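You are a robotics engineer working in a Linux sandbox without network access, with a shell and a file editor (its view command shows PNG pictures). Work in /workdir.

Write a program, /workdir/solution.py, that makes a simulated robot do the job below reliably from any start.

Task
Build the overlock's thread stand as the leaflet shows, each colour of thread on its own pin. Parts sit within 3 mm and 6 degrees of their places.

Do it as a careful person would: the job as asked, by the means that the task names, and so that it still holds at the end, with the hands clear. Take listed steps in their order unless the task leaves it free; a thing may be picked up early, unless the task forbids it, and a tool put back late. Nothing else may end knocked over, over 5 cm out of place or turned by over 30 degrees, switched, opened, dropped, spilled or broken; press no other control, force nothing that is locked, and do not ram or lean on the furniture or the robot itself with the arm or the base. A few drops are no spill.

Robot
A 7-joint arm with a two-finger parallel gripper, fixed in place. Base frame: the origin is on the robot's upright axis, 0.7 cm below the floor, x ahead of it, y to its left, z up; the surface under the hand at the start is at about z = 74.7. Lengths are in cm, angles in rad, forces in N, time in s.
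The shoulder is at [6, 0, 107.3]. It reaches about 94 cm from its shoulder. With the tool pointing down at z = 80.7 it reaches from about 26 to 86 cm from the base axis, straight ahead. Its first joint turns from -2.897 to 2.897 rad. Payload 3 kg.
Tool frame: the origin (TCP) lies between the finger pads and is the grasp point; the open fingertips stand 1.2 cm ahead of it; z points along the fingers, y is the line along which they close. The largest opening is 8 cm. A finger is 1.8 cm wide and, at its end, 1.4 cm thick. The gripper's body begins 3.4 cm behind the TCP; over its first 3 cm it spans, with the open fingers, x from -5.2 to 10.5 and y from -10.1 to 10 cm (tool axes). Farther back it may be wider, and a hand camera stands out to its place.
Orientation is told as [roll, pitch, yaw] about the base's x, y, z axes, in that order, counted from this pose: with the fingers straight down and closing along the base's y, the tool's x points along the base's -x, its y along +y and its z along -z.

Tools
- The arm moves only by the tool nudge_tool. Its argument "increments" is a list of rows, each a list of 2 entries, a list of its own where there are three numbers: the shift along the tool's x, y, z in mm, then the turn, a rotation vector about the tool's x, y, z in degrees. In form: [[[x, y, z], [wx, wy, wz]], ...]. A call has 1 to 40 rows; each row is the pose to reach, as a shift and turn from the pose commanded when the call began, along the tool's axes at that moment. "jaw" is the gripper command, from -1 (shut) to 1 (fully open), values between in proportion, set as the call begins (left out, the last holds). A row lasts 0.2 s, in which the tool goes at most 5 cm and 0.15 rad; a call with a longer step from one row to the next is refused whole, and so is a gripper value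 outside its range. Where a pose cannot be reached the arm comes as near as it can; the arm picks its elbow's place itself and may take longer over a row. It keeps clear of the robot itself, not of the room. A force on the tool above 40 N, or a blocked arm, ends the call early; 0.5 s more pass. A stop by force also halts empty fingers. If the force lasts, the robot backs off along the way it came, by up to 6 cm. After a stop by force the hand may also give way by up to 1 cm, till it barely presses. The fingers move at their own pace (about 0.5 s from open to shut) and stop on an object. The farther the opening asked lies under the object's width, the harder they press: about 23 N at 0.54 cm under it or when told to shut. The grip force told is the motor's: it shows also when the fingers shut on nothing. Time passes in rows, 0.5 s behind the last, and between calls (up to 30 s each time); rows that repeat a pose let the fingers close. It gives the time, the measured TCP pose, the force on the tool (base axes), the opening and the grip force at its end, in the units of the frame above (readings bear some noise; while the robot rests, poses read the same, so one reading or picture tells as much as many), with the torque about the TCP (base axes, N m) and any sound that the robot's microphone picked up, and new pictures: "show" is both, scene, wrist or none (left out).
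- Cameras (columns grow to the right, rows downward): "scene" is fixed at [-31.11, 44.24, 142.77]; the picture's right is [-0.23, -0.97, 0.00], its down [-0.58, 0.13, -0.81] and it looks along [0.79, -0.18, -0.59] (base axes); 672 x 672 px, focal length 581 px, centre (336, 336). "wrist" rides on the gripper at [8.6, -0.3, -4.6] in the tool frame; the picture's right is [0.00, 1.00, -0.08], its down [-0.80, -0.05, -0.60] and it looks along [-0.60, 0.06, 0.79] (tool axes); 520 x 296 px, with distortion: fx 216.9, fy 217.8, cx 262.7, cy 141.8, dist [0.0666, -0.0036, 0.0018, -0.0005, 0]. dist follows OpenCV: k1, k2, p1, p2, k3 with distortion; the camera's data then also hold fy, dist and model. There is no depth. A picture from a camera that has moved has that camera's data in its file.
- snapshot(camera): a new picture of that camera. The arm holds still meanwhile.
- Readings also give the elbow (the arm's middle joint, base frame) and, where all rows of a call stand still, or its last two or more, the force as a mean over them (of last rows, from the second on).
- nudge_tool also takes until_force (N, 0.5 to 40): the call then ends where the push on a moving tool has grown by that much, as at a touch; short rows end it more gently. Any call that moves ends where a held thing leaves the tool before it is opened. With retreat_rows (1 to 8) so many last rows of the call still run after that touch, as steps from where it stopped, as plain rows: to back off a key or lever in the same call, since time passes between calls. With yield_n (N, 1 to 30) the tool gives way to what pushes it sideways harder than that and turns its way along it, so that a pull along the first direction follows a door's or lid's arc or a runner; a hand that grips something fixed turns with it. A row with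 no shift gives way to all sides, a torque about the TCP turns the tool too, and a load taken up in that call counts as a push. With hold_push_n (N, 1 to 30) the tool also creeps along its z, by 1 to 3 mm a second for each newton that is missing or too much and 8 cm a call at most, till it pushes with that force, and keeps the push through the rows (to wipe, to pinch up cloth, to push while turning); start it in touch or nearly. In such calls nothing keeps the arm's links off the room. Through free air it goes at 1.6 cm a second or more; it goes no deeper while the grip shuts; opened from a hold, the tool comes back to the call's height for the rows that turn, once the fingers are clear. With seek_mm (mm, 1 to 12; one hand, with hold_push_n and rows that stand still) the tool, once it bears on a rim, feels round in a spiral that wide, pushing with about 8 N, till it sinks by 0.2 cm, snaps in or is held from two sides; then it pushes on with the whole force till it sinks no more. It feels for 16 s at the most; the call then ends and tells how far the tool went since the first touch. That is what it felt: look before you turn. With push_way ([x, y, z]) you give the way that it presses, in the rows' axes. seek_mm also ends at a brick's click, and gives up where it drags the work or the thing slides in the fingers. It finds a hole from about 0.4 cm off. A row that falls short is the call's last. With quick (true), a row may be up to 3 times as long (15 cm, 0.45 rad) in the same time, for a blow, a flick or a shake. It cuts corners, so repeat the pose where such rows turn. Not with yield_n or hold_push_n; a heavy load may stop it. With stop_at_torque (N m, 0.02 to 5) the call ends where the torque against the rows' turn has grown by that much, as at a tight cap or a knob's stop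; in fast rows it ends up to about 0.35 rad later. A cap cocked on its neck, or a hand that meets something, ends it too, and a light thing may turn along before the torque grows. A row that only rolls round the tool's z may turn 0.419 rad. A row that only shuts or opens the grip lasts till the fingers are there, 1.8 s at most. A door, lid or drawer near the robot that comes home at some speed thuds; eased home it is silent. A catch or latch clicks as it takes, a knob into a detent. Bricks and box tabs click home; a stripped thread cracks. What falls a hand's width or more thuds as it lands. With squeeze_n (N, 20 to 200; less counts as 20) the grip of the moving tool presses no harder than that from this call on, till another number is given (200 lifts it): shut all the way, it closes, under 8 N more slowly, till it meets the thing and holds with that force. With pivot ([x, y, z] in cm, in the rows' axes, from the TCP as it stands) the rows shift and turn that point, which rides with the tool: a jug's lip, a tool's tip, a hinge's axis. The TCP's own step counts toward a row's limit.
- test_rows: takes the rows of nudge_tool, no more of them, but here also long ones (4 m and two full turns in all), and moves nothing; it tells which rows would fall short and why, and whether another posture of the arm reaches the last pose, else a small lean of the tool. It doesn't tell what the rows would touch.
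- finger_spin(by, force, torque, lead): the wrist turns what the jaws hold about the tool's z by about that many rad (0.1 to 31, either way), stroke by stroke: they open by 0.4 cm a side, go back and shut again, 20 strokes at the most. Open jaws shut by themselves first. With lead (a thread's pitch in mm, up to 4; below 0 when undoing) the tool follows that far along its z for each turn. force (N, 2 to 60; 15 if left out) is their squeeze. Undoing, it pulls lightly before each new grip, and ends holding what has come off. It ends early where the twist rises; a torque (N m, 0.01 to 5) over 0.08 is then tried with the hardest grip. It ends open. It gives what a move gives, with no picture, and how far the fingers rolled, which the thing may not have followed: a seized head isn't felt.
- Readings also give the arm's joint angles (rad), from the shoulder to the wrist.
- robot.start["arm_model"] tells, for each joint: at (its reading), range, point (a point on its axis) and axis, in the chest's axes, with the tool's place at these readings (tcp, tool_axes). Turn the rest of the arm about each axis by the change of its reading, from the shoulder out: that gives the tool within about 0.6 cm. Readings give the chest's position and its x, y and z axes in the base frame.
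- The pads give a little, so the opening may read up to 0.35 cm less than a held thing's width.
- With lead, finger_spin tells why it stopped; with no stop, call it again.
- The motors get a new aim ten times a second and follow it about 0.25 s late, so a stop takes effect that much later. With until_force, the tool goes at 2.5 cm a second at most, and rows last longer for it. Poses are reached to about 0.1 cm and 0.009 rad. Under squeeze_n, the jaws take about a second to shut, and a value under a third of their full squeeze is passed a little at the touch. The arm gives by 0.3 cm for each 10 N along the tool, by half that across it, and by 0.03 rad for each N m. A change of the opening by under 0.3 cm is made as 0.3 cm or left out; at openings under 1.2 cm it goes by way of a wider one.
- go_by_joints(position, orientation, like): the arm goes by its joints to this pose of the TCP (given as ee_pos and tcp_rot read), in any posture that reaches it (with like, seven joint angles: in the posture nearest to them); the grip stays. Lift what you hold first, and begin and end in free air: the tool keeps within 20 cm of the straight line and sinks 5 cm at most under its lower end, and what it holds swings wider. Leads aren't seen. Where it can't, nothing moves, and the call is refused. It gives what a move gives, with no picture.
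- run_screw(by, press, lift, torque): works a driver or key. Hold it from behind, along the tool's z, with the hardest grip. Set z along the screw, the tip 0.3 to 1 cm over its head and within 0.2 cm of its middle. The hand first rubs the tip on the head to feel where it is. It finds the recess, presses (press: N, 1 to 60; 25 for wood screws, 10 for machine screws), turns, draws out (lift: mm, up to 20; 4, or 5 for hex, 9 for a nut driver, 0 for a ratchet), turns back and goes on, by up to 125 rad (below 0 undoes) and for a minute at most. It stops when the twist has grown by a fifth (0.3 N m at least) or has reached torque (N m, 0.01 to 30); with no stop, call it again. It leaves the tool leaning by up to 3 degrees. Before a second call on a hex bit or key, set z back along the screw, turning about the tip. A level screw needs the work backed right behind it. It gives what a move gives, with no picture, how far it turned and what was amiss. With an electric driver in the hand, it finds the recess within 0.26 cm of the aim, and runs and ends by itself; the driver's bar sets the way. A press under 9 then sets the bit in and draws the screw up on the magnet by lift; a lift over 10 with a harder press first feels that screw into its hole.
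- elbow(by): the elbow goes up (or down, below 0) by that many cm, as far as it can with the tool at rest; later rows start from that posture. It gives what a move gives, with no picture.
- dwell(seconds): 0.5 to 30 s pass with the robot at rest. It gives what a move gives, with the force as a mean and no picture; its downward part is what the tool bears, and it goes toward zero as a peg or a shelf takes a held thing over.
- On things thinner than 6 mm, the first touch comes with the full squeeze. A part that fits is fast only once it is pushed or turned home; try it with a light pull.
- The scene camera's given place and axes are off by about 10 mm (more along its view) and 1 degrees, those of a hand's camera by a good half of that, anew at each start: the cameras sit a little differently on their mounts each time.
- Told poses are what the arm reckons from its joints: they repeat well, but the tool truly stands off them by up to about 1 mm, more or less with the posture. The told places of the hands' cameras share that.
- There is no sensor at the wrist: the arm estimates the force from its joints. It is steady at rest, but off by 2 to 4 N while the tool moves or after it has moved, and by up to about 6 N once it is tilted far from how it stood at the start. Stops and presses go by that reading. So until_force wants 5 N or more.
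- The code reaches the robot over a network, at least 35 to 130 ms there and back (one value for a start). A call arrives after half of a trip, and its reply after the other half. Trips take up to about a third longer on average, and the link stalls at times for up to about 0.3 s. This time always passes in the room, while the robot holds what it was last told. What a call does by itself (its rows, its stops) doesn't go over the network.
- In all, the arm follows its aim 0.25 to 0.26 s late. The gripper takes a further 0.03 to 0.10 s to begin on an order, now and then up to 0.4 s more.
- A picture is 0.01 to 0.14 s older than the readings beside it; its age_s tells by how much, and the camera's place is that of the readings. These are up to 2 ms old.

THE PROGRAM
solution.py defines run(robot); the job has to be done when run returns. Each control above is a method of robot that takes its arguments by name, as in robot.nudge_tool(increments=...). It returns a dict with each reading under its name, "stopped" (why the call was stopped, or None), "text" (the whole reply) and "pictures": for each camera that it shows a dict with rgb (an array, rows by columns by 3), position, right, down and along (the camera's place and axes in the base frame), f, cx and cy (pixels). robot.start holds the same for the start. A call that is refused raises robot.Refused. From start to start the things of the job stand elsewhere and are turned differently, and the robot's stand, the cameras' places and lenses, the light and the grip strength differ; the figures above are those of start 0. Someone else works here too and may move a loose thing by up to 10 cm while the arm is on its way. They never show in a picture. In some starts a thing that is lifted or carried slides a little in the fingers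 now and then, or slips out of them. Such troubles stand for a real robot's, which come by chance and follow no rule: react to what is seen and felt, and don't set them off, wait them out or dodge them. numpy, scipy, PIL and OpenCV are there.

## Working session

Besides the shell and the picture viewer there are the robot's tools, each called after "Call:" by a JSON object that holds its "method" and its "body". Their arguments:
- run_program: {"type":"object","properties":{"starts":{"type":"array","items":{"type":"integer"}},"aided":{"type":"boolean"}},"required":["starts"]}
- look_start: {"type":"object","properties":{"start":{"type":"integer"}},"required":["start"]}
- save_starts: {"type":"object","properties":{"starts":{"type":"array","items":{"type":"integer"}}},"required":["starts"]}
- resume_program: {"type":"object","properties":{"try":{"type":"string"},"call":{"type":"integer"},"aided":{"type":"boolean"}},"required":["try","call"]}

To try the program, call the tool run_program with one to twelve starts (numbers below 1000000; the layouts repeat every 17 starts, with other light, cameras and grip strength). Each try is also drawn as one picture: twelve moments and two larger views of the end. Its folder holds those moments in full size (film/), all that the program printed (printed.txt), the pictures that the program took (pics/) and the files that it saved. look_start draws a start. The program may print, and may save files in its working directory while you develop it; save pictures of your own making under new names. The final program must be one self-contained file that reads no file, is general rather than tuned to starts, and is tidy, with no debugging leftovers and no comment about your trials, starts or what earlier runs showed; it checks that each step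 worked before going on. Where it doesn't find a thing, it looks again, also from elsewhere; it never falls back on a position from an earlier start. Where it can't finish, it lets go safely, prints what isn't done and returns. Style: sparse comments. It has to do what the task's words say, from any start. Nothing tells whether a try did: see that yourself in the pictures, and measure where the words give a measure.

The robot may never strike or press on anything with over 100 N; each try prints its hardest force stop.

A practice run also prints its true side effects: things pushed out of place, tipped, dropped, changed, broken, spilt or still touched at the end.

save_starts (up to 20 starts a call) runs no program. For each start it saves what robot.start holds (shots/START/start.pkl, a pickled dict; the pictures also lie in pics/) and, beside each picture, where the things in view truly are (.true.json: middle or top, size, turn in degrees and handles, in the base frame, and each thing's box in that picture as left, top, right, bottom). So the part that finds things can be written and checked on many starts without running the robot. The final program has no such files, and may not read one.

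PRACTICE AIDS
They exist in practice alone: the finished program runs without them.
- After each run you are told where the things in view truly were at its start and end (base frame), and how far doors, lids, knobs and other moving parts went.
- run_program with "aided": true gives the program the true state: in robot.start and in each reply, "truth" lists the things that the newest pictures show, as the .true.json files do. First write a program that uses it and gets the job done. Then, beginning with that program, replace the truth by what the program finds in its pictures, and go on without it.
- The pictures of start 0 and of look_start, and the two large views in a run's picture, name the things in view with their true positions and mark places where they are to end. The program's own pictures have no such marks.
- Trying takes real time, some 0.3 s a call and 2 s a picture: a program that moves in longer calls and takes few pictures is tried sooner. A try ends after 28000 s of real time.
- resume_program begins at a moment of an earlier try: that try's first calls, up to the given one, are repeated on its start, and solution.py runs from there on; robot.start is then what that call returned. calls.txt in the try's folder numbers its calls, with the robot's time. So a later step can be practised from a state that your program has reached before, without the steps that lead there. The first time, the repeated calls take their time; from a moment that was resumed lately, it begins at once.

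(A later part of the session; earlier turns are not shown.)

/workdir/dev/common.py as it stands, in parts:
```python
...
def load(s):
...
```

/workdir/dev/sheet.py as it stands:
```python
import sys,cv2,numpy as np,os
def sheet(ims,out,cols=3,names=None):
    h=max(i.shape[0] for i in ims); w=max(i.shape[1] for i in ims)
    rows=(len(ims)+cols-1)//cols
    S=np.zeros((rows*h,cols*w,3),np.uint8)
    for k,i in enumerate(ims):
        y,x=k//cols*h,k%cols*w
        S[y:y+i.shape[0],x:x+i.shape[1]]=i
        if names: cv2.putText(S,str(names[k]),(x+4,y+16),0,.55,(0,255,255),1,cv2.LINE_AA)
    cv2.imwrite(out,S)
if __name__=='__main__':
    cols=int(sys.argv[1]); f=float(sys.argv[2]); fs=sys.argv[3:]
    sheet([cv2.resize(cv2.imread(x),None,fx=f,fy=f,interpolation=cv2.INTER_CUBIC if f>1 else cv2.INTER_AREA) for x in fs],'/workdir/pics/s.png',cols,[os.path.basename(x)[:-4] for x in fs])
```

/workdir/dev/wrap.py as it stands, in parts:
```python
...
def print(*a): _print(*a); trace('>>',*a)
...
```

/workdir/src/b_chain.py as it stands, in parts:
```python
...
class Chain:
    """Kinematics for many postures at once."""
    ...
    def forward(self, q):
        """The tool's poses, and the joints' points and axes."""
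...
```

```bash
cd /workdir; for s in 20; do echo == $s; grep -E "enter|lean|STOP|SOUND|>>|SLID|real|grip|down|REFUSED|guide" runs/013_start$s/log.txt | cut -c1-170; done
```

```text
== 20
49 found guide arm [51.65 22.23 73.2 ] 0.85 0.63 
55 >> The leaflet shows: yellow, blue, red, white
63 grip dish -0.08 2.9 tilt 0
71 enter dish -0.06 [-1.8  0.5 -0.1] [0. 0. 0.]
74 down dish 2.56 [ 0.02  0.01 -0.05] 0.002 [-1.2  0.8 -0.1]
86 grip dish -0.05 2.5 tilt 0
92 hold dish 0.11 0.5 SLID | err [-0.06  0.02 -0.04] tilt 0.1/0
95 enter dish 0.74 [-1.7  0.1  1.4] [0. 0. 0.]
99 enter dish -0.05 [-3.1  0.7  2.3] [0.07 0.   0.  ]
102 down dish 2.55 [ 0.01  0.06 -0.06] 0.009 [-2.  1.  1.]
115 grip dish -0.05 3.1 tilt 0
123 enter dish -0.05 [-1.6  0.7  0.4] [0. 0. 0.]
126 down dish 2.54 [0.02 0.02 0.01] 0.003 [-0.8  2.7  0.9]
139 grip dish -0.05 3.9 tilt 0
147 enter dish -0.03 [-1.3  0.6  0.5] [0. 0. 0.]
150 down dish 2.53 [-0.03 -0.03 -0.01] 0.006 [ 0.2 -0.4  0.5]
163 grip adapter -0.06 2.4 tilt 0
171 enter adapter 0.02 [1.3 1.5 1.6] [0. 0. 0.]
174 down adapter -0.0 [-0.04  0.07  0.  ] 0.005 [ 0.1 -1.7 -1.3]
185 grip adapter -0.03 2.3 tilt 0
193 enter adapter -0.03 [ 0.3 -0.8  0.1] [0. 0. 0.]
196 down adapter 1.08 [ 0.03  0.   -0.04] 0.015 [-0.9 -0.3  0. ]
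205 seen guide arm 0.83 [ 0.01 -0.02] | err [-0.01 -0.07 -0.04] tilt 0.0/0 yaw -0.4
208 grip adapter -0.06 3.9 tilt 12
216 enter adapter -0.03 [-1.  -1.2  0.3] [0. 0. 0.]
219 down adapter -0.0 [-0.   -0.01 -0.04] 0.015 [1.  0.6 1.5]
231 grip adapter -0.01 5.9 tilt 22
239 enter adapter 0.7 [0.9 1.9 2.3] [0. 0. 0.]
243 enter adapter -0.01 [-3.5  0.3  4.8] [0.07 0.   0.  ]
246 down adapter 0.0 [-0.02  0.   -0.03] 0.008 [-2.4  1.5  0.5]
254 seen guide arm 0.85 [-0. -0.] | err [-0.02 -0.05 -0.04] tilt 0.0/0 yaw -0.4
257 grip white cone 0.03 1.0 tilt 0
265 enter white cone -0.02 [ 0.2 -0.4  0.5] [0. 0. 0.]
268 down white cone -0.0 [-0.05  0.09 -0.01] 0.012 [0.4 0.4 0.7]
280 grip blue cone 0.01 0.8 tilt 0
288 enter blue cone 0.03 [-1.4  1.4  1.8] [0. 0. 0.]
291 down blue cone 0.0 [ 0.06  0.02 -0.05] 0.009 [-1.3  1.8 -0.2]
303 grip yellow cone -0.05 1.4 tilt 0
309 hold yellow cone 0.58 0.8 SLID | err [ 0.06 -0.12  0.09] tilt 5.1/1
314 enter yellow cone 0.04 [-0.9  1.7  0.7] [0. 0. 0.]
317 down yellow cone -0.0 [-0.03  0.08  0.2 ] 0.002 [-1.2  1.2 -1.2]
330 grip red cone -3.92 2.1 tilt 0
332 >> Trying again, as the grip on the red cone failed.
334 >> The red cone is not where it should be.
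347 grip red cone -0.1 5.3 tilt -8
350 REFUSED go_by_joints it found no way there; nothing moved
351 >> Trying again, as a move was refused (it found no way there; nothing moved).
358 down red cone 0 [ 0.   -0.01 -0.01] 0.008 [ 1.  -3.   3.4]
369 grip red cone 0.01 2.1 tilt 0
377 enter red cone -0.0 [-0.7  0.6  1.2] [0. 0. 0.]
380 down red cone -0.0 [0.01 0.05 0.12] 0.005 [-0.1  0.9  0.2]
392 grip mast -0.04 0.1 tilt 0
399 lean [-0.99  0.13 -0.  ] 0.32 [-2.6 -1.2  3.4] False
401 enter mast 0.03 [0.  1.  0.7] [0. 0. 0.]
405 hold mast 0.58 0.77 SLID | err [-0.   -0.01  0.23] tilt 1.8/0 yaw 0.3
405 down mast 0 [-0.19 -0.11  0.29] 0.031 [-0.8  1.5  1.4]
415 seen guide arm 0.0 [0.02 0.03] | err [-0.01 -0.03 -0.04] tilt 0.0/0 yaw -0.5
415 >> The guide arm is not where it should be.
422 found guide arm [51.65 22.25 73.18] 0.85 0.6 
426 seen guide arm 0.0 [-0.02  0.05] | err [-0.05 -0.02 -0.04] tilt 0.0/0 yaw -0.3
426 >> The guide arm is not where it should be.
433 found guide arm [51.63 22.25 73.18] 0.84 0.6 
437 seen guide arm 0.0 [0.03 0.07] | err [-0.02 -0.   -0.04] tilt 0.0/0 yaw -0.4
437 >> The guide arm is not where it should be.
444 found guide arm [51.64 22.24 73.18] 0.83 0.6 
448 seen guide arm 0.0 [0.01 0.06] | err [-0.03 -0.02 -0.04] tilt 0.0/0 yaw -0.4
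448 >> The guide arm is not where it should be.
455 found guide arm [51.65 22.24 73.18] 0.86 0.61 
459 seen guide arm 0.0 [0.01 0.1 ] | err [-0.02  0.01 -0.04] tilt 0.0/0 yaw -0.3
459 >> The guide arm is not where it should be.
466 found guide arm [51.64 22.25 73.18] 0.84 0.6 
470 seen guide arm 0.0 [0.02 0.07] | err [-0.02 -0.   -0.04] tilt 0.0/0 yaw -0.5
470 >> The guide arm is not where it should be.
477 found guide arm [51.63 22.25 73.18] 0.84 0.6 
481 seen guide arm 0.0 [0.02 0.03] | err [-0.04 -0.04 -0.04] tilt 0.0/0 yaw -0.6
481 >> The guide arm is not where it should be.
488 found guide arm [51.64 22.25 73.18] 0.84 0.6 
492 seen guide arm 0.0 [-0.    0.05] | err [-0.05 -0.02 -0.04] tilt 0.0/0 yaw -0.5
492 >> The guide arm is not where it should be.
499 found guide arm [51.64 22.25 73.18] 0.86 0.6 
503 seen guide arm 0.0 [0.01 0.07] | err [-0.03 -0.   -0.04] tilt 0.0/0 yaw -0.3
503 >> The guide arm is not where it should be.
510 found guide arm [51.63 22.25 73.18] 0.85 0.6 
514 seen guide arm 0.0 [0.03 0.05] | err [-0.02 -0.02 -0.04] tilt 0.0/0 yaw -0.5
514 >> The guide arm is not where it should be.
514 >> Stopped, as a step took too many tries. Not done: guide arm.
515 real 718 cpu 48
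```

```bash
cd /workdir; for s in 22; do echo == $s; grep -E "enter|lean|STOP|SOUND|>>|SLID|real|grip|down|REFUSED" runs/013_start$s/log.txt | cut -c1-190; done
```

```text
== 22
56 >> The leaflet shows: yellow, blue, red, white
64 grip dish -0.07 2.7 tilt 0
72 enter dish 0.76 [-2.  -0.5  2.1] [0. 0. 0.]
76 enter dish 0.07 [-3.2 -2.4  2.4] [0.07 0.   0.  ]
79 down dish 2.92 [ 0.03 -0.02  0.02] 0.013 [-5.4 -3.8  2. ]
91 grip dish -0.07 3.1 tilt 0
99 enter dish 0.02 [-0.7 -0.3  1.4] [0. 0. 0.]
102 down dish 2.97 [-0.01  0.   -0.  ] 0.009 [-1.3  0.8  1.8]
114 grip dish -0.07 3.8 tilt 12
122 enter dish 0.0 [-1.1  0.3  1.5] [0. 0. 0.]
125 down dish 2.84 [ 0.02  0.01 -0.08] 0.006 [-0.7 -0.5  0.9]
138 grip dish -0.07 4.3 tilt 12
147 enter dish -0.01 [-0.9 -0.4  1.2] [0. 0. 0.]
150 down dish 2.82 [-0.06  0.03 -0.06] 0.006 [-0.6 -0.7  2.3]
162 grip adapter -0.07 2.4 tilt 0
170 enter adapter -0.02 [-1.  -0.5  1.9] [0. 0. 0.]
173 down adapter 0.76 [-0.03  0.   -0.03] 0.002 [-0.4 -0.3  1.4]
185 grip adapter 0.0 2.5 tilt 0
190 hold adapter 0.55 0.74 SLID | err [ 0.    0.04 -0.1 ] tilt 2.5/0
193 enter adapter 0.02 [-1.7  0.3  1.7] [0. 0. 0.]
196 down adapter 1.29 [-0.01 -0.02 -0.05] 0.005 [-0.5 -1.4  0.9]
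208 grip adapter -0.07 2.3 tilt 0
213 hold adapter 0.51 0.68 SLID | err [ 0.23 -0.13 -0.35] tilt 6.2/0
218 enter adapter -0.07 [-1.1 -0.2  0.3] [0. 0. 0.]
221 hold adapter 0.48 0.71 SLID | err [-0.07  0.14 -0.13] tilt 8.3/0
221 down adapter 0.49 [-0.28  0.3   0.21] 0.144 [ 0.  -3.6  3. ]
224 hold adapter 0.39 0.56 SLID | err [-0.37  0.36 -0.55] tilt 4.8/6
227 enter adapter 0.43 [-1.7 -1.8  8.8] [0.07 0.   0.  ]
231 enter adapter 0.36 [-4.5 -0.8  7.1] [-0.03  0.06  0.  ]
235 enter adapter 0.3 [-2.6  1.1  4.9] [-0.04 -0.06  0.  ]
239 enter adapter 0.23 [-2.1  1.6  4.9] [-0.15 -0.   -0.  ]
242 hold adapter 0.24 0.64 SLID | err [-0.4   0.27 -0.4 ] tilt 13.7/13
242 down adapter 0.49 [ 0.04 -0.28  5.18] 0.24 [-4.1 -1.6  3. ]
246 enter adapter 0.57 [-0.3 -1.9  8.9] [ 0.07 -0.13 -0.  ]
250 enter adapter 0.54 [-2.  -0.6  8.2] [ 0.08  0.13 -0.  ]
254 enter adapter 0.56 [-2.3 -1.4  8.4] [0.27 0.   0.  ]
258 enter adapter 0.55 [-0.5 -1.5  9.3] [0.14 0.23 0.  ]
262 enter adapter 0.33 [-5.4 -1.8  6.1] [-0.13  0.23  0.  ]
266 enter adapter 0.26 [-1.5 -0.3  0.8] [-0.27  0.    0.  ]
269 hold adapter 0.41 0.58 SLID | err [-0.11  0.19 -0.23] tilt 4.4/7
269 down adapter 0.49 [-0.07  0.09  5.89] 0.078 [-0.2  0.   0. ]
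273 enter adapter 0.03 [-3.7 -1.6  3.4] [-0.14 -0.23  0.  ]
276 down adapter 0.49 [ 0.03 -0.04  5.44] 0.009 [-4.8 -0.5  3.5]
280 enter adapter 0.59 [-1.1 -0.7  1.8] [ 0.14 -0.23  0.  ]
282 >> Trying again, as the adapter won't go onto its place.
290 down adapter 0 [-0.02 -0.03  0.06] 0.005 [-0.4 -0.1  0.7]
301 grip adapter -0.07 2.4 tilt 0
309 enter adapter 0.7 [-1.1 -0.6  1.6] [0. 0. 0.]
313 enter adapter 0.02 [-4.4  0.8  1.2] [0.07 0.   0.  ]
316 hold adapter 0.47 0.68 SLID | err [ 0.04  0.   -0.21] tilt 0.8/0
316 down adapter 0.77 [ 0.05  0.01 -0.16] 0.014 [-5.   0.9  3.4]
328 grip adapter -0.06 3.2 tilt 0
336 enter adapter 0.0 [-1.4  0.5  0.9] [0. 0. 0.]
339 down adapter -0.0 [-0.01 -0.02 -0.  ] 0.007 [-0.6 -0.1  2.2]
352 grip blue cone -0.04 0.7 tilt 0
361 enter blue cone -0.01 [-1.8 -0.3  0.1] [0. 0. 0.]
364 down blue cone -0.0 [ 0.04 -0.04  0.  ] 0.004 [-1.1 -1.2  0.6]
374 grip white cone -0.01 0.7 tilt 0
382 enter white cone -0.01 [-0.7  0.6  1. ] [0. 0. 0.]
385 down white cone 0.0 [ 0.01  0.01 -0.06] 0.015 [0.4 0.3 3. ]
397 grip yellow cone -0.04 1.5 tilt -12
399 STOP stopped in row 5: the held thing left the tool; the commanded pose is now the measured one
399 SOUND heard: thud
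400 >> The yellow cone has slipped out.
402 >> The yellow cone is not where it should be.
416 grip yellow cone 0.03 1.5 tilt -12
425 enter yellow cone -0.04 [-0.5 -2.   1.6] [0. 0. 0.]
428 down yellow cone 0.0 [ 0.04 -0.03 -0.06] 0.008 [-2.3 -0.4  1.6]
442 grip mast -0.01 0.1 tilt 0
448 down mast 0 [ 0.04 -0.08  2.81] 0.005 [-1.2 -1.6  2.3]
450 >> Trying again, as the arm was held up.
452 >> Trying again, as the arm was held up.
458 down mast 0 [-0.11 -0.    2.42] 0.004 [-0.7 -0.1  1. ]
459 >> Trying again, as the arm was held up.
461 >> Trying again, as the arm was held up.
467 down mast 0 [0.01 0.07 2.35] 0.021 [-1.1 -0.1  1.7]
468 >> Trying again, as the arm was held up.
470 >> Trying again, as the arm was held up.
476 down mast 0 [ 0.   -0.03  2.3 ] 0.009 [-0.7  0.6  1.3]
477 >> Trying again, as the arm was held up.
479 >> Trying again, as the arm was held up.
485 down mast 0 [ 0.06 -0.01  2.24] 0.004 [-0.5  0.6  0.5]
486 >> Trying again, as the arm was held up.
486 >> Stopped, as a step took too many tries. Not done: cones, mast, guide arm.
493 real 795 cpu 45
```

```bash
cd /workdir; for s in 25; do echo == $s; grep -E "enter|lean|STOP|SOUND|>>|SLID|real|grip|down|REFUSED" runs/013_start$s/log.txt | cut -c1-190; done; echo; tail -3 runs/013_start29/log.txt
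```

```text
== 25
57 >> The leaflet shows: yellow, red, blue, white
64 grip dish -0.04 2.5 tilt 0
73 enter dish 0.04 [ 2.  -1.9 -0.6] [0. 0. 0.]
76 down dish 2.95 [ 0.   -0.01 -0.08] 0.003 [ 2.5 -1.7 -0.8]
89 grip dish -0.04 2.5 tilt 0
98 enter dish -0.04 [ 2.2 -2.4  0.3] [0. 0. 0.]
101 down dish 2.93 [ 0.02  0.01 -0.07] 0.006 [ 0.6 -3.1 -1.1]
113 grip dish -0.04 2.9 tilt 0
121 enter dish -0.03 [ 2.  -2.4 -0.6] [0. 0. 0.]
124 down dish 2.95 [-0.03  0.02 -0.05] 0.006 [ 1.  -0.8 -0.1]
136 grip dish -0.07 6.0 tilt 33
150 enter dish 0.0 [ 3.7 -2.8 -0.5] [0. 0. 0.]
153 down dish 2.14 [ 0.01 -0.03 -0.1 ] 0.006 [ 0.3 -3.4 -1.2]
166 grip adapter -0.06 2.0 tilt 0
175 enter adapter -0.02 [ 2.2 -1.7  0.8] [0. 0. 0.]
178 down adapter 0.76 [-0.02 -0.05 -0.04] 0.003 [ 0.6 -3.3 -0.9]
191 grip adapter -0.06 2.4 tilt 0
200 enter adapter -0.04 [ 1.2 -2.4  0.5] [0. 0. 0.]
203 hold adapter 0.6 0.77 SLID | err [ 0.09 -0.01 -0.02] tilt 7.7/0
203 down adapter 0.77 [ 0.16 -0.1  -0.1 ] 0.134 [ 2.6 -2.1 -0.9]
207 enter adapter 0.02 [ 0.  -3.4 -1.5] [0.07 0.   0.  ]
210 down adapter 0.77 [ 0.05 -0.02 -0.05] 0.001 [ 1.6 -2.5  1.6]
222 grip adapter -0.06 2.5 tilt 0
230 enter adapter 0.03 [ 0.5 -2.3  0.4] [0. 0. 0.]
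233 down adapter 0.73 [0.01 0.01 0.02] 0.003 [ 3.  -1.4 -1.4]
245 grip adapter -0.06 2.3 tilt 0
253 enter adapter 0.58 [ 0.9 -2.7 -1.1] [0. 0. 0.]
257 enter adapter 0.04 [ 0.1 -2.7  0.3] [0.07 0.   0.  ]
260 hold adapter 0.5 0.65 SLID | err [-0.02 -0.08 -0.19] tilt 9.6/5
260 down adapter 0.74 [ 0.2  -0.14  4.36] 0.168 [-1.7 -4.3  1.4]
264 enter adapter 0.04 [ 1.3 -3.1 -0.1] [-0.03  0.06  0.  ]
267 down adapter 0.74 [-0.1   0.04 -0.05] 0.007 [ 0.9 -6.7  3. ]
277 grip white cone 0.03 0.9 tilt 0
286 enter white cone -0.01 [ 1.2 -3.2 -1.4] [0. 0. 0.]
289 down white cone 0.0 [ 0.04  0.03 -0.01] 0.003 [ 2.1 -2.9  1.2]
299 grip blue cone 0.0 1.5 tilt 0
300 STOP stopped in row 6: the held thing left the tool; the commanded pose is now the measured one
300 >> Trying again, as the arm was held up.
301 >> The blue cone has slipped out.
306 >> The blue cone is not where it should be.
318 grip blue cone 0.0 1.5 tilt 0
326 enter blue cone -0.02 [ 2.6 -0.2  0.4] [0. 0. 0.]
329 down blue cone 0.0 [-0.    0.04  0.02] 0.005 [ 1.1 -4.1 -0.9]
339 grip yellow cone 0.0 0.6 tilt 0
347 enter yellow cone -0.05 [ 0.7 -3.   0.5] [0. 0. 0.]
350 down yellow cone -0.0 [0.05 0.04 0.26] 0.004 [ 2.6 -4.5 -0.5]
362 grip red cone -4.17 1.7 tilt 0
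364 >> Trying again, as the grip on the red cone failed.
366 >> The red cone is not where it should be.
383 grip red cone -0.08 6.4 tilt -8
392 down red cone 0 [-0.04  0.01  0.03] 0.003 [1.5 0.6 2.5]
406 grip red cone 0.0 1.6 tilt 0
407 STOP stopped in row 6: the held thing left the tool; the commanded pose is now the measured one
407 >> Trying again, as the arm was held up.
408 >> The red cone has slipped out.
413 >> The red cone is not where it should be.
425 grip red cone 0.03 1.6 tilt 0
433 enter red cone -0.04 [ 1.8 -3.   0. ] [0. 0. 0.]
436 down red cone -0.0 [0.02 0.06 0.03] 0.003 [ 0.9 -2.  -0.5]
448 grip mast -0.02 3.3 tilt 45
457 lean [ 0.17 -0.98 -0.  ] 0.34 [-0.4 -1.1  6.4] False
459 enter mast -0.03 [ 0.7  0.8 -1.8] [0. 0. 0.]
463 hold mast 0.51 0.75 SLID | err [-2.34 -3.18  0.1 ] tilt 25.3/0 yaw -0.1
463 down mast 0 [-0.18 -0.05 -0.79] 0.441 [1.3 0.6 0.2]
466 hold mast 0.54 0.84 SLID | err [-1.72 -2.29 -1.05] tilt 5.2/25 yaw 0.1
470 lean [-0.17  0.98  0.  ] 0.46 [ 3.3 -2.9 -0.7] False
472 enter mast -0.04 [ 2.7 -0.9 -1.3] [0.07 0.   0.  ]
476 down mast 0 [ 0.07  0.02 -0.49] 0.003 [ 2.5 -1.3 -0.9]
481 lean [-0.17  0.98  0.  ] 0.49 [ 0.8 -0.1 -0.5] False
483 enter mast -0.04 [ 0.8 -1.5 -3.6] [-0.03  0.06  0.  ]
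487 down mast 0 [ 0.   0.  -0.5] 0.005 [ 0.  -0.9 -2.3]
492 lean [-0.17  0.98  0.  ] 0.48 [ 1.  -0.8 -2.5] False
494 enter mast -0.03 [ 0.7 -0.1  1.7] [-0.04 -0.06  0.  ]
498 down mast 0 [ 0.02 -0.03 -0.51] 0.004 [ 2.9 -1.5 -1.2]
503 lean [-0.17  0.98  0.  ] 0.45 [ 0.  -1.  -1.9] False
505 enter mast 0.06 [ 0.9 -1.2  0.3] [-0.15 -0.   -0.  ]
509 down mast 0 [-0.02  0.04 -0.45] 0.009 [ 2.6 -1.1 -0.5]
514 lean [-0.17  0.98  0.  ] 0.42 [ 1.8 -1.7 -1.4] False
516 enter mast 0.07 [ 1.9  0.1 -0.2] [ 0.07 -0.13 -0.  ]
520 down mast 0 [-0.05 -0.04 -0.5 ] 0.009 [ 2.   0.4 -0.2]
525 lean [-0.17  0.98  0.  ] 0.45 [ 1.1  0.8 -1.9] False
527 enter mast 0.03 [ 2.3 -1.1  0. ] [ 0.08  0.13 -0.  ]
531 down mast 0 [-0.02  0.01 -0.43] 0.005 [ 1.2 -0.7 -0.5]
536 lean [-0.17  0.98  0.  ] 0.46 [ 1.5 -2.  -1.5] False
538 enter mast -0.0 [-0.4  1.5 -2.1] [0.27 0.   0.  ]
542 down mast 0 [-0.04  0.04 -0.41] 0.005 [ 1.1 -0.3 -2.2]
547 lean [-0.17  0.98  0.  ] 0.44 [ 2.6 -0.8  0.2] False
549 enter mast -0.01 [ 0.9  0.8 -1.7] [0.14 0.23 0.  ]
553 down mast 0 [-0.13  0.05 -0.48] 0.007 [ 2.6  0.3 -1.4]
558 lean [-0.17  0.98  0.  ] 0.45 [ 0.6 -1.7 -2.1] False
560 enter mast 0.09 [ 3.4 -0.4 -1.1] [-0.13  0.23  0.  ]
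564 down mast 0 [-0.08  0.03 -0.49] 0.006 [ 2.5 -0.5 -1.5]
569 lean [-0.17  0.98  0.  ] 0.45 [ 1.4 -0.2 -0.5] False
571 enter mast 0.03 [ 3.  -0.1 -2.3] [-0.27  0.    0.  ]
575 down mast 0 [-0.1   0.06 -0.42] 0.004 [ 2.4 -0.9 -0.4]
580 lean [-0.17  0.98  0.  ] 0.46 [ 1.9  0.4 -1.2] False
582 enter mast 0.03 [ 1.9  0.2 -1.1] [-0.14 -0.23  0.  ]
586 down mast 0 [-0.08  0.03 -0.49] 0.004 [ 2.1 -1.  -1.1]
591 lean [-0.17  0.98  0.  ] 0.46 [ 1.  -0.8 -2.3] False
593 enter mast 0.03 [ 2.6 -0.5 -1.6] [ 0.14 -0.23  0.  ]
597 down mast 0 [-0.11  0.02 -0.48] 0.005 [ 2.7 -0.4 -3.7]
599 >> Trying again, as the mast won't go onto its place.
602 REFUSED go_by_joints it found no way there; nothing moved
602 >> Trying again, as a move was refused (it found no way there; nothing moved).
604 REFUSED go_by_joints it found no way there; nothing moved
604 >> Trying again, as a move was refused (it found no way there; nothing moved).
606 REFUSED go_by_joints it found no way there; nothing moved
606 >> Trying again, as a move was refused (it found no way there; nothing moved).
608 REFUSED go_by_joints it found no way there; nothing moved
608 >> Trying again, as a move was refused (it found no way there; nothing moved).
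610 REFUSED go_by_joints it found no way there; nothing moved
610 >> Trying again, as a move was refused (it found no way there; nothing moved).
612 REFUSED go_by_joints it found no way there; nothing moved
612 >> Trying again, as a move was refused (it found no way there; nothing moved).
614 REFUSED go_by_joints it found no way there; nothing moved
614 >> Trying again, as a move was refused (it found no way there; nothing moved).
616 REFUSED go_by_joints it found no way there; nothing moved
616 >> Trying again, as a move was refused (it found no way there; nothing moved).
618 REFUSED go_by_joints it found no way there; nothing moved
618 >> Trying again, as a move was refused (it found no way there; nothing moved).
618 >> Stopped, as a step took too many tries. Not done: mast, guide arm.
620 REFUSED go_by_joints it found no way there; nothing moved
625 real 939 cpu 41

19 REFUSED go_by_joints it found no way there; nothing moved
19 >> Stopped, as a move was refused (it found no way there; nothing moved). Not done: dishes, adapters, cones, mast, guide arm.
20 real 14 cpu 0
```

```bash
cd /workdir; for s in 31 32; do echo == $s; grep -E "enter|lean|STOP|SOUND|>>|SLID|real|grip|down|REFUSED" runs/013_start$s/log.txt | cut -c1-150 | grep -vE "grip (dish|adapter)|down (dish|adapter)"; done
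```

```text
== 31
56 >> The leaflet shows: yellow, red, blue, white
73 enter dish -0.0 [-0.1  0.5 -0.9] [0. 0. 0.]
96 enter dish -0.02 [1.1 0.9 1.4] [0. 0. 0.]
119 enter dish 0.05 [2.7 1.2 1. ] [0. 0. 0.]
142 enter dish 0.03 [ 0.8 -0.2  0.6] [0. 0. 0.]
165 enter adapter 0.04 [1.1 0.3 0.5] [0. 0. 0.]
189 enter adapter -0.04 [0.9 0.  1.7] [0. 0. 0.]
211 enter adapter -0.04 [ 0.7 -0.3  1. ] [0. 0. 0.]
236 enter adapter 0.03 [ 0.5 -0.7  1. ] [0. 0. 0.]
250 grip red cone -0.02 1.4 tilt 0
258 enter red cone -0.04 [1.7 0.3 0.1] [0. 0. 0.]
261 down red cone -0.0 [0.01 0.03 0.01] 0.007 [ 0.8 -0.1  0.4]
271 grip white cone 0.04 0.8 tilt 0
272 STOP stopped in row 9: the held thing left the tool; the commanded pose is now the measured one
272 >> Trying again, as the arm was held up.
273 >> The white cone has slipped out.
278 >> The white cone is not where it should be.
291 grip white cone 0.01 0.8 tilt 0
300 enter white cone -0.02 [0.9 0.8 0.9] [0. 0. 0.]
303 down white cone 0.0 [ 0.03  0.05 -0.03] 0.006 [0.4 1.2 1.4]
316 grip blue cone 0.01 2.1 tilt 0
323 hold blue cone 0.62 0.81 SLID | err [0.02 0.08 0.11] tilt 3.9/1
326 enter blue cone 0.02 [ 0.9 -0.5  1.5] [0. 0. 0.]
329 down blue cone -0.0 [ 0.02 -0.    0.23] 0.005 [1.3 0.  1.6]
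341 grip yellow cone 0.01 6.0 tilt 45
350 enter yellow cone 0.02 [1.7 1.1 1.7] [0. 0. 0.]
353 down yellow cone -0.0 [ 0.04 -0.01 -0.08] 0.002 [2.2 0.3 1. ]
366 grip mast -0.02 0.2 tilt 0
376 lean [0.91 0.42 0.  ] 0.4 [-0.6  0.2  0.1] False
378 enter mast 0.02 [2.  0.4 0.2] [0. 0. 0.]
382 down mast 0 [ 0.05 -0.04 -0.04] 0.014 [ 1.5 -0.3  2.2]
394 grip guide arm -0.02 3.0 tilt -12
403 lean [-0.42  0.91 -0.  ] 0.33 [1.1 0.4 3.2] False
405 enter guide arm 0.05 [ 1.5 -0.8  0.5] [0. 0. 0.]
409 down guide arm 0 [-0.01 -0.   -0.06] 0.001 [ 0.7 -0.4  0.9]
416 >> The thread stand is built.
417 real 704 cpu 37
== 32
154 >> The leaflet shows: yellow, blue, red, white
171 enter dish 0.02 [ 0.4  0.8 -0.4] [0. 0. 0.]
194 enter dish -0.01 [1.  1.1 0. ] [0. 0. 0.]
218 enter dish -0.02 [ 0.6  0.5 -0.3] [0. 0. 0.]
241 enter dish -0.03 [0.6 0.  0.8] [0. 0. 0.]
266 enter adapter 0.05 [ 2.2 -0.5  0.6] [0. 0. 0.]
286 hold adapter 0.38 0.82 SLID | err [-0.04  0.01 -0.03] tilt 1.8/0
289 enter adapter 0.63 [-0.2  0.9  1. ] [0. 0. 0.]
293 enter adapter 0.03 [ 1.2 -0.3  0.2] [0.07 0.   0.  ]
317 enter adapter -0.05 [ 0.9  0.  -1.3] [0. 0. 0.]
342 enter adapter 0.67 [ 0.5 -0.8 -1.1] [0. 0. 0.]
346 enter adapter 0.01 [0.4 1.  0.1] [0.07 0.   0.  ]
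361 grip blue cone -0.04 14.3 tilt 68
369 enter blue cone 0.05 [-0.2  1.1  1.5] [0. 0. 0.]
372 down blue cone 2.79 [ 0.04 -0.01  0.02] 0.003 [1.3 0.3 0.7]
384 grip white cone -0.01 1.0 tilt 0
393 enter white cone 0.07 [ 1.1 -1.2  0.3] [0. 0. 0.]
396 down white cone -0.0 [-0.05 -0.   -0.  ] 0.008 [ 0.6 -0.9  0.3]
409 grip yellow cone -0.01 1.7 tilt 0
417 enter yellow cone 0.02 [0.8 0.1 1.4] [0. 0. 0.]
420 down yellow cone -0.0 [ 0.03  0.05 -0.07] 0.011 [ 0.3 -0.4  0.3]
432 grip red cone -0.01 3.0 tilt 0
440 enter red cone -0.02 [ 0.3  0.  -0.6] [0. 0. 0.]
443 down red cone 0.0 [-0.01  0.07  0.01] 0.004 [1. 0. 1.]
455 grip mast -0.04 0.1 tilt 0
464 lean [-0.94 -0.35  0.  ] 0.36 [-0.3 -0.8  2. ] False
466 enter mast 0.03 [ 1.6  0.2 -0.8] [0. 0. 0.]
470 down mast 0 [-0.01 -0.05 -0.05] 0.001 [1.2 0.5 1. ]
483 grip guide arm -0.01 4.6 tilt -20
496 lean [-0.94 -0.35  0.  ] 0.33 [ 0.4 -1.   2.9] False
498 enter guide arm -0.04 [ 0.6  0.5 -0.3] [0. 0. 0.]
502 down guide arm 0 [ 0.07  0.04 -0.11] 0.006 [0.9 0.4 5.6]
508 >> The thread stand is built.
509 real 845 cpu 86
```

```bash
cd /workdir; cat > dev/calls.py <<'E'
import sys,pickle,numpy as np
np.set_printoptions(precision=2,suppress=True,linewidth=200)
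st,L=pickle.load(open(f'/workdir/runs/{sys.argv[1]}/log.pkl','rb'))
for i in range(int(sys.argv[2])-1,min(len(L),int(sys.argv[3]))):
    n,k,o=L[i]; k=dict(k)
    if 'increments' in k: r=np.array(k.pop('increments')); k['rows']=f"{len(r)}x{r[-1].ravel().round(1)}"
    k={a:(np.round(b,2).tolist() if isinstance(b,(list,float)) else b) for a,b in k.items()}
    print(i+1,n[:5],k)
    if isinstance(o,str): print('    REFUSED',o)
    else: print('    ->',np.array(o['ee_pos']),np.array(o['tcp_rot']),'q',np.array(o['joint angles']),'F',o['wrist_force'],'w',o['gripper_width'],o.get('stopped') or '', o['text'].split('\n')[0][:200] if len(sys.argv)>4 else '')
E
python dev/calls.py 013_start29 16 20; python dev/calls.py 013_start20 347 357;  python dev/calls.py 013_start25 600 603; python dev/calls.py 013_start22 442 453 t; python - <<'E'
import pickle
st=pickle.load(open('/workdir/shots/0/start.pkl','rb')); print(st['arm_model']['range'])
E
```

```text
16 nudge {'rows': '4x[-19.8   0.   46.9  -0.   -0.    0. ]'}
    -> [  3.97  44.37 111.44] [0.   0.4  1.64] q [ 1.49 -0.09  0.13  2.01  0.    1.62 -0.02] F [-0.7, 1.2, 1.2] w 7.99  
17 nudge {'show': 'wrist', 'rows': '1x[ 0.  0.  0.  0. -0. -0.]'}
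    -> [  3.97  44.37 111.45] [0.   0.4  1.64] q [ 1.49 -0.09  0.13  2.01  0.    1.62 -0.03] F [-0.8, 1.2, 1.1] w 7.99  
18 nudge {'rows': '2x[ 19.8  -0.  -46.9  -0.   -0.   -0. ]'}
    -> [  3.98  44.35 116.54] [0.   0.4  1.64] q [ 1.48 -0.1   0.13  1.9   0.    1.74 -0.03] F [-0.7, 2.5, -0.3] w 7.99  
19 go_by {'position': [-15.26, 39.01, 116.5], 'orientation': [0.0, 0.4, 2.09], 'like': [2.07, -0.1, 0.0, 1.9, -0.01, 1.74, -0.02]}
    REFUSED it found no way there; nothing moved
20 nudge {'rows': '1x[ 0.  0.  0. -0. -0. -0.]'}
    -> [  3.97  44.34 116.5 ] [0.   0.4  1.64] q [ 1.48 -0.1   0.13  1.9   0.    1.75 -0.03] F [-0.9, 2.3, 0.0] w 7.99  
347 nudge {'jaw': -1.0, 'rows': '1x[ 0.  0.  0.  0.  0. -0.]'}
    -> [78.85 -7.58 75.21] [-0.   -0.14  0.84] q [-0.15  0.98  0.04  1.42  0.14  0.66 -1.08] F [0.7, 1.8, 0.5] w 3.82  
348 nudge {'rows': '9x[-11.1  -0.  -79.2  -0.    0.   -0. ]'}
    -> [78.9  -7.58 83.11] [-0.   -0.14  0.84] q [-0.15  0.83  0.04  1.48  0.13  0.76 -1.06] F [-0.7, 0.1, -3.6] w 3.82  
349 nudge {'rows': '4x[-14.   -0.  -99.5   0.    0.   -0. ]'}
    -> [78.82 -7.57 93.18] [ 0.   -0.14  0.84] q [-0.16  0.67  0.04  1.48  0.11  0.92 -1.04] F [0.0, -0.4, -1.3] w 3.82  
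350 go_by {'position': [70.34, -4.16, 93.18], 'orientation': [-0.03, 1.5, -1.67], 'like': [-0.57, 0.85, 0.23, 1.53, 1.15, 1.65, 0.78]}
    REFUSED it found no way there; nothing moved
351 nudge {'jaw': -1.0, 'rows': '1x[-0.  0.  0.  0.  0. -0.]'}
    -> [78.85 -7.57 93.21] [-0.   -0.14  0.84] q [-0.16  0.67  0.04  1.48  0.12  0.92 -1.04] F [0.1, -0.6, -0.6] w 3.82  
352 nudge {'jaw': -1.0, 'rows': '1x[-0.  0.  0.  0.  0. -0.]'}
    -> [78.85 -7.57 93.2 ] [-0.   -0.14  0.84] q [-0.16  0.67  0.04  1.48  0.12  0.92 -1.04] F [0.3, -0.6, -0.7] w 3.82  
353 go_by {'position': [70.34, -4.16, 89.18], 'orientation': [-0.03, 1.5, -1.67], 'like': [-0.56, 0.93, 0.22, 1.49, 1.14, 1.63, 0.74]}
    -> [70.37 -4.15 89.23] [-0.06  1.5  -1.69] q [-0.56  0.93  0.23  1.49  1.13  1.63  0.75] F [0.6, -4.2, -0.3] w 3.82  
354 nudge {'rows': '4x[-47.6   0.1   3.6  -0.   -0.    0. ]'}
    -> [70.36 -4.14 84.47] [-0.05  1.5  -1.68] q [-0.55  1.03  0.22  1.42  1.11  1.62  0.71] F [2.2, -3.6, 3.1] w 3.82  
355 nudge {'show': 'wrist', 'rows': '1x[ 0.  0.  0. -0. -0.  0.]'}
    -> [70.35 -4.16 84.42] [-0.06  1.49 -1.69] q [-0.55  1.03  0.22  1.42  1.11  1.62  0.71] F [2.1, -3.9, 3.1] w 3.82  
356 nudge {'until_force': 14, 'rows': '8x[-36.6   0.1   2.8   0.    0.    0. ]'}
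    -> [70.33 -4.17 80.76] [-0.06  1.49 -1.69] q [-0.54  1.12  0.21  1.36  1.1   1.61  0.69] F [2.1, -2.2, 2.4] w 3.82  
357 nudge {'until_force': 7, 'rows': '7x[-8.   0.   0.6  0.   0.   0. ]'}
    -> [70.34 -4.2  80.38] [-0.06  1.5  -1.69] q [-0.54  1.13  0.21  1.35  1.1   1.61  0.68] F [1.1, -3.0, 3.3] w 3.82 stopped in row 6: the force on the tool changed by as much as was asked; the commanded pose now lies on the row's line, as far along as the tool got 
600 nudge {'jaw': -1.0, 'rows': '1x[ 0. -0. -0.  0. -0. -0.]'}
    -> [58.34 62.82 98.6 ] [-0.03  1.15 -2.21] q [ 0.73  0.81  0.15  1.64 -0.17 -0.44 -3.13] F [2.5, 0.3, -2.4] w 1.47  
601 nudge {'rows': '6x[140.3  -1.1 -63.7   0.   -0.   -0. ]'}
    -> [ 58.24  62.81 114.08] [-0.02  1.14 -2.21] q [ 0.64  0.55  0.25  1.65 -0.28 -0.18 -3.02] F [1.8, 0.6, -3.8] w 1.47  
602 go_by {'position': [48.43, 64.48, 104.72], 'orientation': [0.03, -0.53, 1.61], 'like': [0.78, 0.55, 0.2, 1.51, 0.37, 0.73, -0.92]}
    REFUSED it found no way there; nothing moved
603 nudge {'jaw': -1.0, 'rows': '1x[ 0. -0.  0.  0. -0. -0.]'}
    -> [ 58.27  62.79 114.08] [-0.02  1.15 -2.21] q [ 0.63  0.55  0.25  1.65 -0.28 -0.18 -3.02] F [1.6, 0.5, -3.3] w 1.47  
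442 nudge {'jaw': -1.0, 'rows': '1x[-0.  0.  0. -0.  0. -0.]'}
    -> [80.14  5.24 93.82] [-0.    0.    2.56] q [ 0.02  0.75  0.07  1.3  -0.06  1.09 -2.47] F [-0.3, -0.3, 1.4] w 1.46  time: 777.5
443 nudge {'rows': '9x[  0.   0. -80.   0.  -0.  -0.]'}
    -> [ 80.06   5.3  101.86] [-0.    0.    2.56] q [ 0.01  0.68  0.09  1.2  -0.06  1.25 -2.47] F [-0.9, 0.4, -1.2] w 0.88  time: 780.0
444 go_by {'position': [69.57, -11.66, 97.03], 'orientation': [-0.0, 0.0, -0.18], 'like': [-0.18, 0.4, -0.0, 1.79, -0.0, 0.95, 0.01]}
    -> [ 69.57 -11.64  97.07] [ 0.   -0.   -0.18] q [-0.16  0.39 -0.02  1.8   0.01  0.95 -0.  ] F [-0.3, 1.3, -0.9] w 0.88  time: 784.1
445 nudge {'show': 'wrist', 'rows': '1x[ 0.  0.  0.  0.  0. -0.]'}
    -> [ 69.56 -11.65  97.03] [ 0.   -0.   -0.18] q [-0.16  0.39 -0.02  1.8   0.01  0.95 -0.  ] F [-0.2, 1.6, -1.0] w 0.88  time: 785.0
446 nudge {'until_force': 14, 'rows': '8x[-0.1  0.1 37.   0.   0.  -0. ]'}
    -> [ 69.63 -11.64  95.84] [ 0.   -0.   -0.18] q [-0.16  0.41 -0.02  1.8   0.01  0.93 -0.01] F [-1.6, 0.6, 2.6] w 0.88 stopped in row 5: the force on the tool changed by as much as was asked; the commanded pose now lies on the row's line, as far along as the tool got time: 786.8
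447 nudge {'until_force': 7, 'rows': '13x[-0.  0. 15.  0.  0. -0.]'}
    -> [ 69.58 -11.69  95.84] [ 0.   -0.   -0.18] q [-0.16  0.41 -0.02  1.81  0.01  0.93 -0.01] F [-1.5, -1.5, 2.8] w 0.88 stopped in row 5: the force on the tool changed by as much as was asked; the commanded pose now lies on the row's line, as far along as the tool got time: 788.5
448 nudge {'show': 'wrist', 'rows': '1x[ 0.  0.  0.  0.  0. -0.]'}
    -> [ 69.59 -11.69  95.84] [ 0.   -0.   -0.18] q [-0.16  0.41 -0.02  1.8   0.01  0.93 -0.01] F [-1.2, -1.6, 2.3] w 0.88  time: 789.4
449 nudge {'rows': '5x[-0.   0.  22.1  0.   0.  -0. ]'}
    -> [ 69.93 -11.71  95.51] [ 0.   -0.03 -0.18] q [-0.16  0.41 -0.02  1.81  0.01  0.89 -0.01] F [-1.2, -1.2, 30.6] w 0.92  time: 791.2
450 nudge {'jaw': -1.0, 'rows': '1x[ 0.  0.  0.  0. -0. -0.]'}
    -> [ 69.93 -11.71  95.48] [-0.   -0.02 -0.18] q [-0.16  0.42 -0.02  1.81  0.01  0.89 -0.  ] F [-1.6, -1.3, 31.5] w 0.88  time: 792.0
451 nudge {'jaw': -1.0, 'rows': '1x[ 0.  0.  0.  0. -0. -0.]'}
    -> [ 69.93 -11.71  95.48] [-0.   -0.02 -0.18] q [-0.16  0.42 -0.02  1.81  0.01  0.89 -0.  ] F [-1.4, -1.3, 31.3] w 0.88  time: 792.8
452 nudge {'rows': '2x[  3.5   0.3 -15.3   0.1   1.1   0.1]'}
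    -> [ 69.33 -11.57  95.47] [-0.    0.01 -0.18] q [-0.16  0.41 -0.02  1.81  0.01  0.93 -0.  ] F [1.4, -1.1, 5.2] w 0.92  time: 793.8
453 nudge {'jaw': -1.0, 'rows': '1x[ 0.  0.  0.  0.  0. -0.]'}
    -> [ 69.33 -11.57  95.47] [-0.    0.01 -0.18] q [-0.16  0.41 -0.02  1.81  0.01  0.93 -0.  ] F [1.3, -1.4, 5.2] w 0.88  time: 794.6
[[-2.86234, 2.86234], [-1.72788, 1.72788], [-2.86234, 2.86234], [0.10472, 3.03687], [-2.86234, 2.86234], [-0.57596, 3.12414], [-3.64774, 2.07694]]
```

```bash
cd /workdir/dev; cat common.py; python - <<'E'
from common import *
import pickle
for n in range(17):
    st=pickle.load(open(f'/workdir/shots/{n}/start.pkl','rb')); p=st['pictures']['scene']; print(n,np.round(p['position'],1),np.round(p['along'],2),st['ee_pos'])
st,L=pickle.load(open('/workdir/runs/013_start20/log.pkl','rb')); c=Chain(st)
for run,i in (('013_start20',350),('013_start20',353),('013_start25',602),('013_start29',19)):
    st,L=pickle.load(open(f'/workdir/runs/{run}/log.pkl','rb')); c=Chain(st)
    q0=[o for n,k,o in L[:i-1] if not isinstance(o,str)][-1]['joint angles']; q1=L[i-1][1]['like']
    P=c.forward(np.linspace(q0,q1,9))[0][:,:3,3]; print(run,i,P[:,2].round(1),np.linalg.norm(P-np.linspace(P[0],P[-1],9),axis=1).round(1))
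E
```

```text
import pickle,sys,glob,json,time
sys.path.insert(0,'/workdir/dev')
from sheet import sheet
for _f in sorted(glob.glob('/workdir/src/*.py')): exec(compile(open(_f).read(),_f,'exec'))
np.set_printoptions(precision=3,suppress=True,linewidth=170)
SETS={0:'runs/004_start0',**{s:f'runs/005_start{s}' for s in (1,5,8,9,12,14)}}
def truth_parts(truth):
    base=[t for t in truth if t['name']=='thread stand base'][0]; s=base['size'][0]/31.6; out=[]
    K={'thread stand base':BASE,'cone dish':DISH,'cone adapter':ADAPTER,'overlock cone':CONE,'square mast':MAST,'thread guide arm':GUIDE,'mast block':BLOCK}
    for t in truth:
        if t['name'] in K and t['tilt']<5:
            pose=upright([*t['centre'][:2],t['foot_top_z'][0] if abs(t['foot_top_z'][0]-base['foot_top_z'][0])>.3 else base['foot_top_z'][0]],np.radians(t['yaw']))
            if K[t['name']] is GUIDE: pose=pose@rigid((0,2.8*s,0))
            out.append(Part(K[t['name']],pose,s))
    return out
def tool_of(o): return rigid(o['ee_pos'],Rotation.from_euler('xyz',o['tcp_rot']).as_rotvec())@np.diag([-1.,1,-1,1])
def load(s):
    L=pickle.load(open('/workdir/'+SETS[s]+'/log.pkl','rb')); mount=np.eye(4)
    key=lambda o:[t['centre'] for t in o['truth'] if t['name']=='overlock cone']
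    L=[(t,o) for t,o in L if np.abs(np.array(key(o))-key(L[0][1])).max()<.3]
    views=[View(o['pictures']['wrist'],mount,tool_of(o),o['gripper_width']) for t,o in L]
    for v,(t,o) in zip(views,L): v.tag=t
    tr=list(L[0][1]['truth'])
    for t,o in L:
        for x in o['truth']:
            if not any(y['name']==x['name'] and np.abs(np.array(x['centre'])-y['centre']).max()<1 for y in tr): tr.append(x)
    return L,views,tr
def draw(view,parts,k=3,roi=None,sight=True,reach=1.5):
    im=cv2.resize(np.uint8(np.clip(view.rgb[...,::-1]*(130/max(60,np.median(view.rgb))),0,255)),None,fx=k,fy=k,interpolation=cv2.INTER_CUBIC)
    for p in parts:
        S=Sighting(p,view,parts,reach)
        if not len(S.edges): continue
        px=view.project(p.world(S.edges['point']))
        for a,b,w in zip(px,S.targets,S.agreement()):
            cv2.circle(im,tuple(np.rint(((a+.5)*k-.5)*16).astype(int)),16,(0,255,0) if w>.4 else (0,0,255),-1,cv2.LINE_AA,4)
    if roi is not None:
        c=np.rint((view.project(np.array(roi[0]))+.5)*k).astype(int); h=roi[1]//2
        c=np.clip(c,0,im.shape[1::-1])
        im=cv2.copyMakeBorder(im,h,h,h,h,0)[c[1]:c[1]+2*h,c[0]:c[0]+2*h]
    return im
def shot(s):
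    st=pickle.load(open(f'/workdir/shots/{s}/start.pkl','rb')); tr=[]
    for c in('scene','wrist'):
        j=json.load(open(f'/workdir/shots/{s}/pics/000_{c}.true.json')); j=j if isinstance(j,list) else j['things']
        for x in j:
            if not any(y['centre']==x['centre'] for y in tr): tr.append(x)
    return st,tr
trace=lambda *a,**k:None
SHAPES={s.name:s for s in (BASE,DISH,ADAPTER,CONE,MAST,GUIDE,BLOCK,LEAFLET)}
class Look: pass
def looks(run):
    st,L=pickle.load(open(f'/workdir/runs/{run}/log.pkl','rb')); S=pickle.load(open(f'/workdir/runs/{run}/states.pkl','rb'))
    for i,s in S.items():
        if s is None or 'wrist' not in L[i-1][2]['pictures']: continue
        o=L[i-1][2]; k=Look(); k.i=i; k.s=s; k.o=o; k.run=run
        k.parts=[Part(SHAPES[n],p.copy(),sc,c) for n,p,sc,c,m,l in s['parts']]; k.mounted=[p for p,x in zip(k.parts,s['parts']) if x[4]]
        k.held=None if s['held'] is None else k.parts.pop(s['held']); k.base=[p for p in k.parts if p.shape is BASE][0]
        k.view=View(o['pictures']['wrist'],s['mount'].copy(),tool_of(o),o['gripper_width']); k.view.load=k.held
        yield k
0 [-31.1  44.2 142.8] [ 0.79 -0.18 -0.59] [43.54, 28.73, 102.98]
1 [-22.8  46.5 163. ] [ 0.66  0.01 -0.75] [43.45, 20.84, 105.38]
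2 [  1.4  64.  174.9] [ 0.47 -0.57 -0.67] [37.67, -30.61, 109.11]
3 [ -8.6  69.7 151.1] [ 0.55 -0.44 -0.71] [46.74, 1.48, 108.39]
4 [-72.8  67.2 165.5] [ 0.79 -0.13 -0.6 ] [42.2, -3.77, 109.4]
5 [ -5.7  62.  152.5] [ 0.63 -0.38 -0.68] [48.55, 1.15, 103.77]
6 [-36.4  39.7 148.6] [ 0.73 -0.03 -0.68] [38.67, 22.4, 104.1]
7 [-58.8  66.8 178.6] [ 0.68 -0.13 -0.72] [50.28, 20.67, 108.24]
8 [ 98.4 -38.5 176.8] [-0.35  0.63 -0.69] [38.0, 41.14, 106.37]
9 [ -4.5  66.3 143. ] [ 0.62 -0.48 -0.62] [52.11, -2.45, 105.06]
10 [-23.   44.9 193.3] [ 0.58 -0.19 -0.79] [39.43, -22.74, 107.56]
11 [ 43.7 -45.1 142.7] [-0.05  0.81 -0.58] [8.82, 40.25, 106.92]
12 [-115.7   81.6  175.2] [ 0.84 -0.09 -0.54] [36.72, 42.28, 106.58]
13 [-91.2  55.7 186.4] [ 0.8  -0.14 -0.59] [40.78, 5.5, 103.55]
14 [ 65.9 -23.8 156.2] [-0.19  0.66 -0.73] [10.1, 47.16, 110.62]
15 [ 69.6 -11.6 156.3] [-0.2   0.59 -0.78] [14.89, 44.85, 105.55]
16 [ 75.9 -40.3 160. ] [-0.25  0.62 -0.74] [40.58, 5.41, 108.08]
013_start20 350 [93.2 90.9 89.2 88.2 87.9 88.4 89.4 91.1 93.2] [0.  2.6 4.5 5.7 6.1 5.6 4.5 2.6 0. ]
013_start20 353 [93.2 90.4 88.2 86.7 85.9 85.9 86.5 87.6 89.2] [0.  2.6 4.5 5.7 6.  5.6 4.5 2.6 0. ]
013_start25 602 [114.1 112.7 111.2 109.7 108.3 107.1 106.  105.2 104.7] [0.  1.5 2.6 3.3 3.5 3.3 2.6 1.5 0. ]
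013_start29 19 [116.5 116.5 116.5 116.5 116.5 116.5 116.5 116.5 116.5] [0.  0.5 0.9 1.1 1.1 1.1 0.9 0.5 0. ]
```

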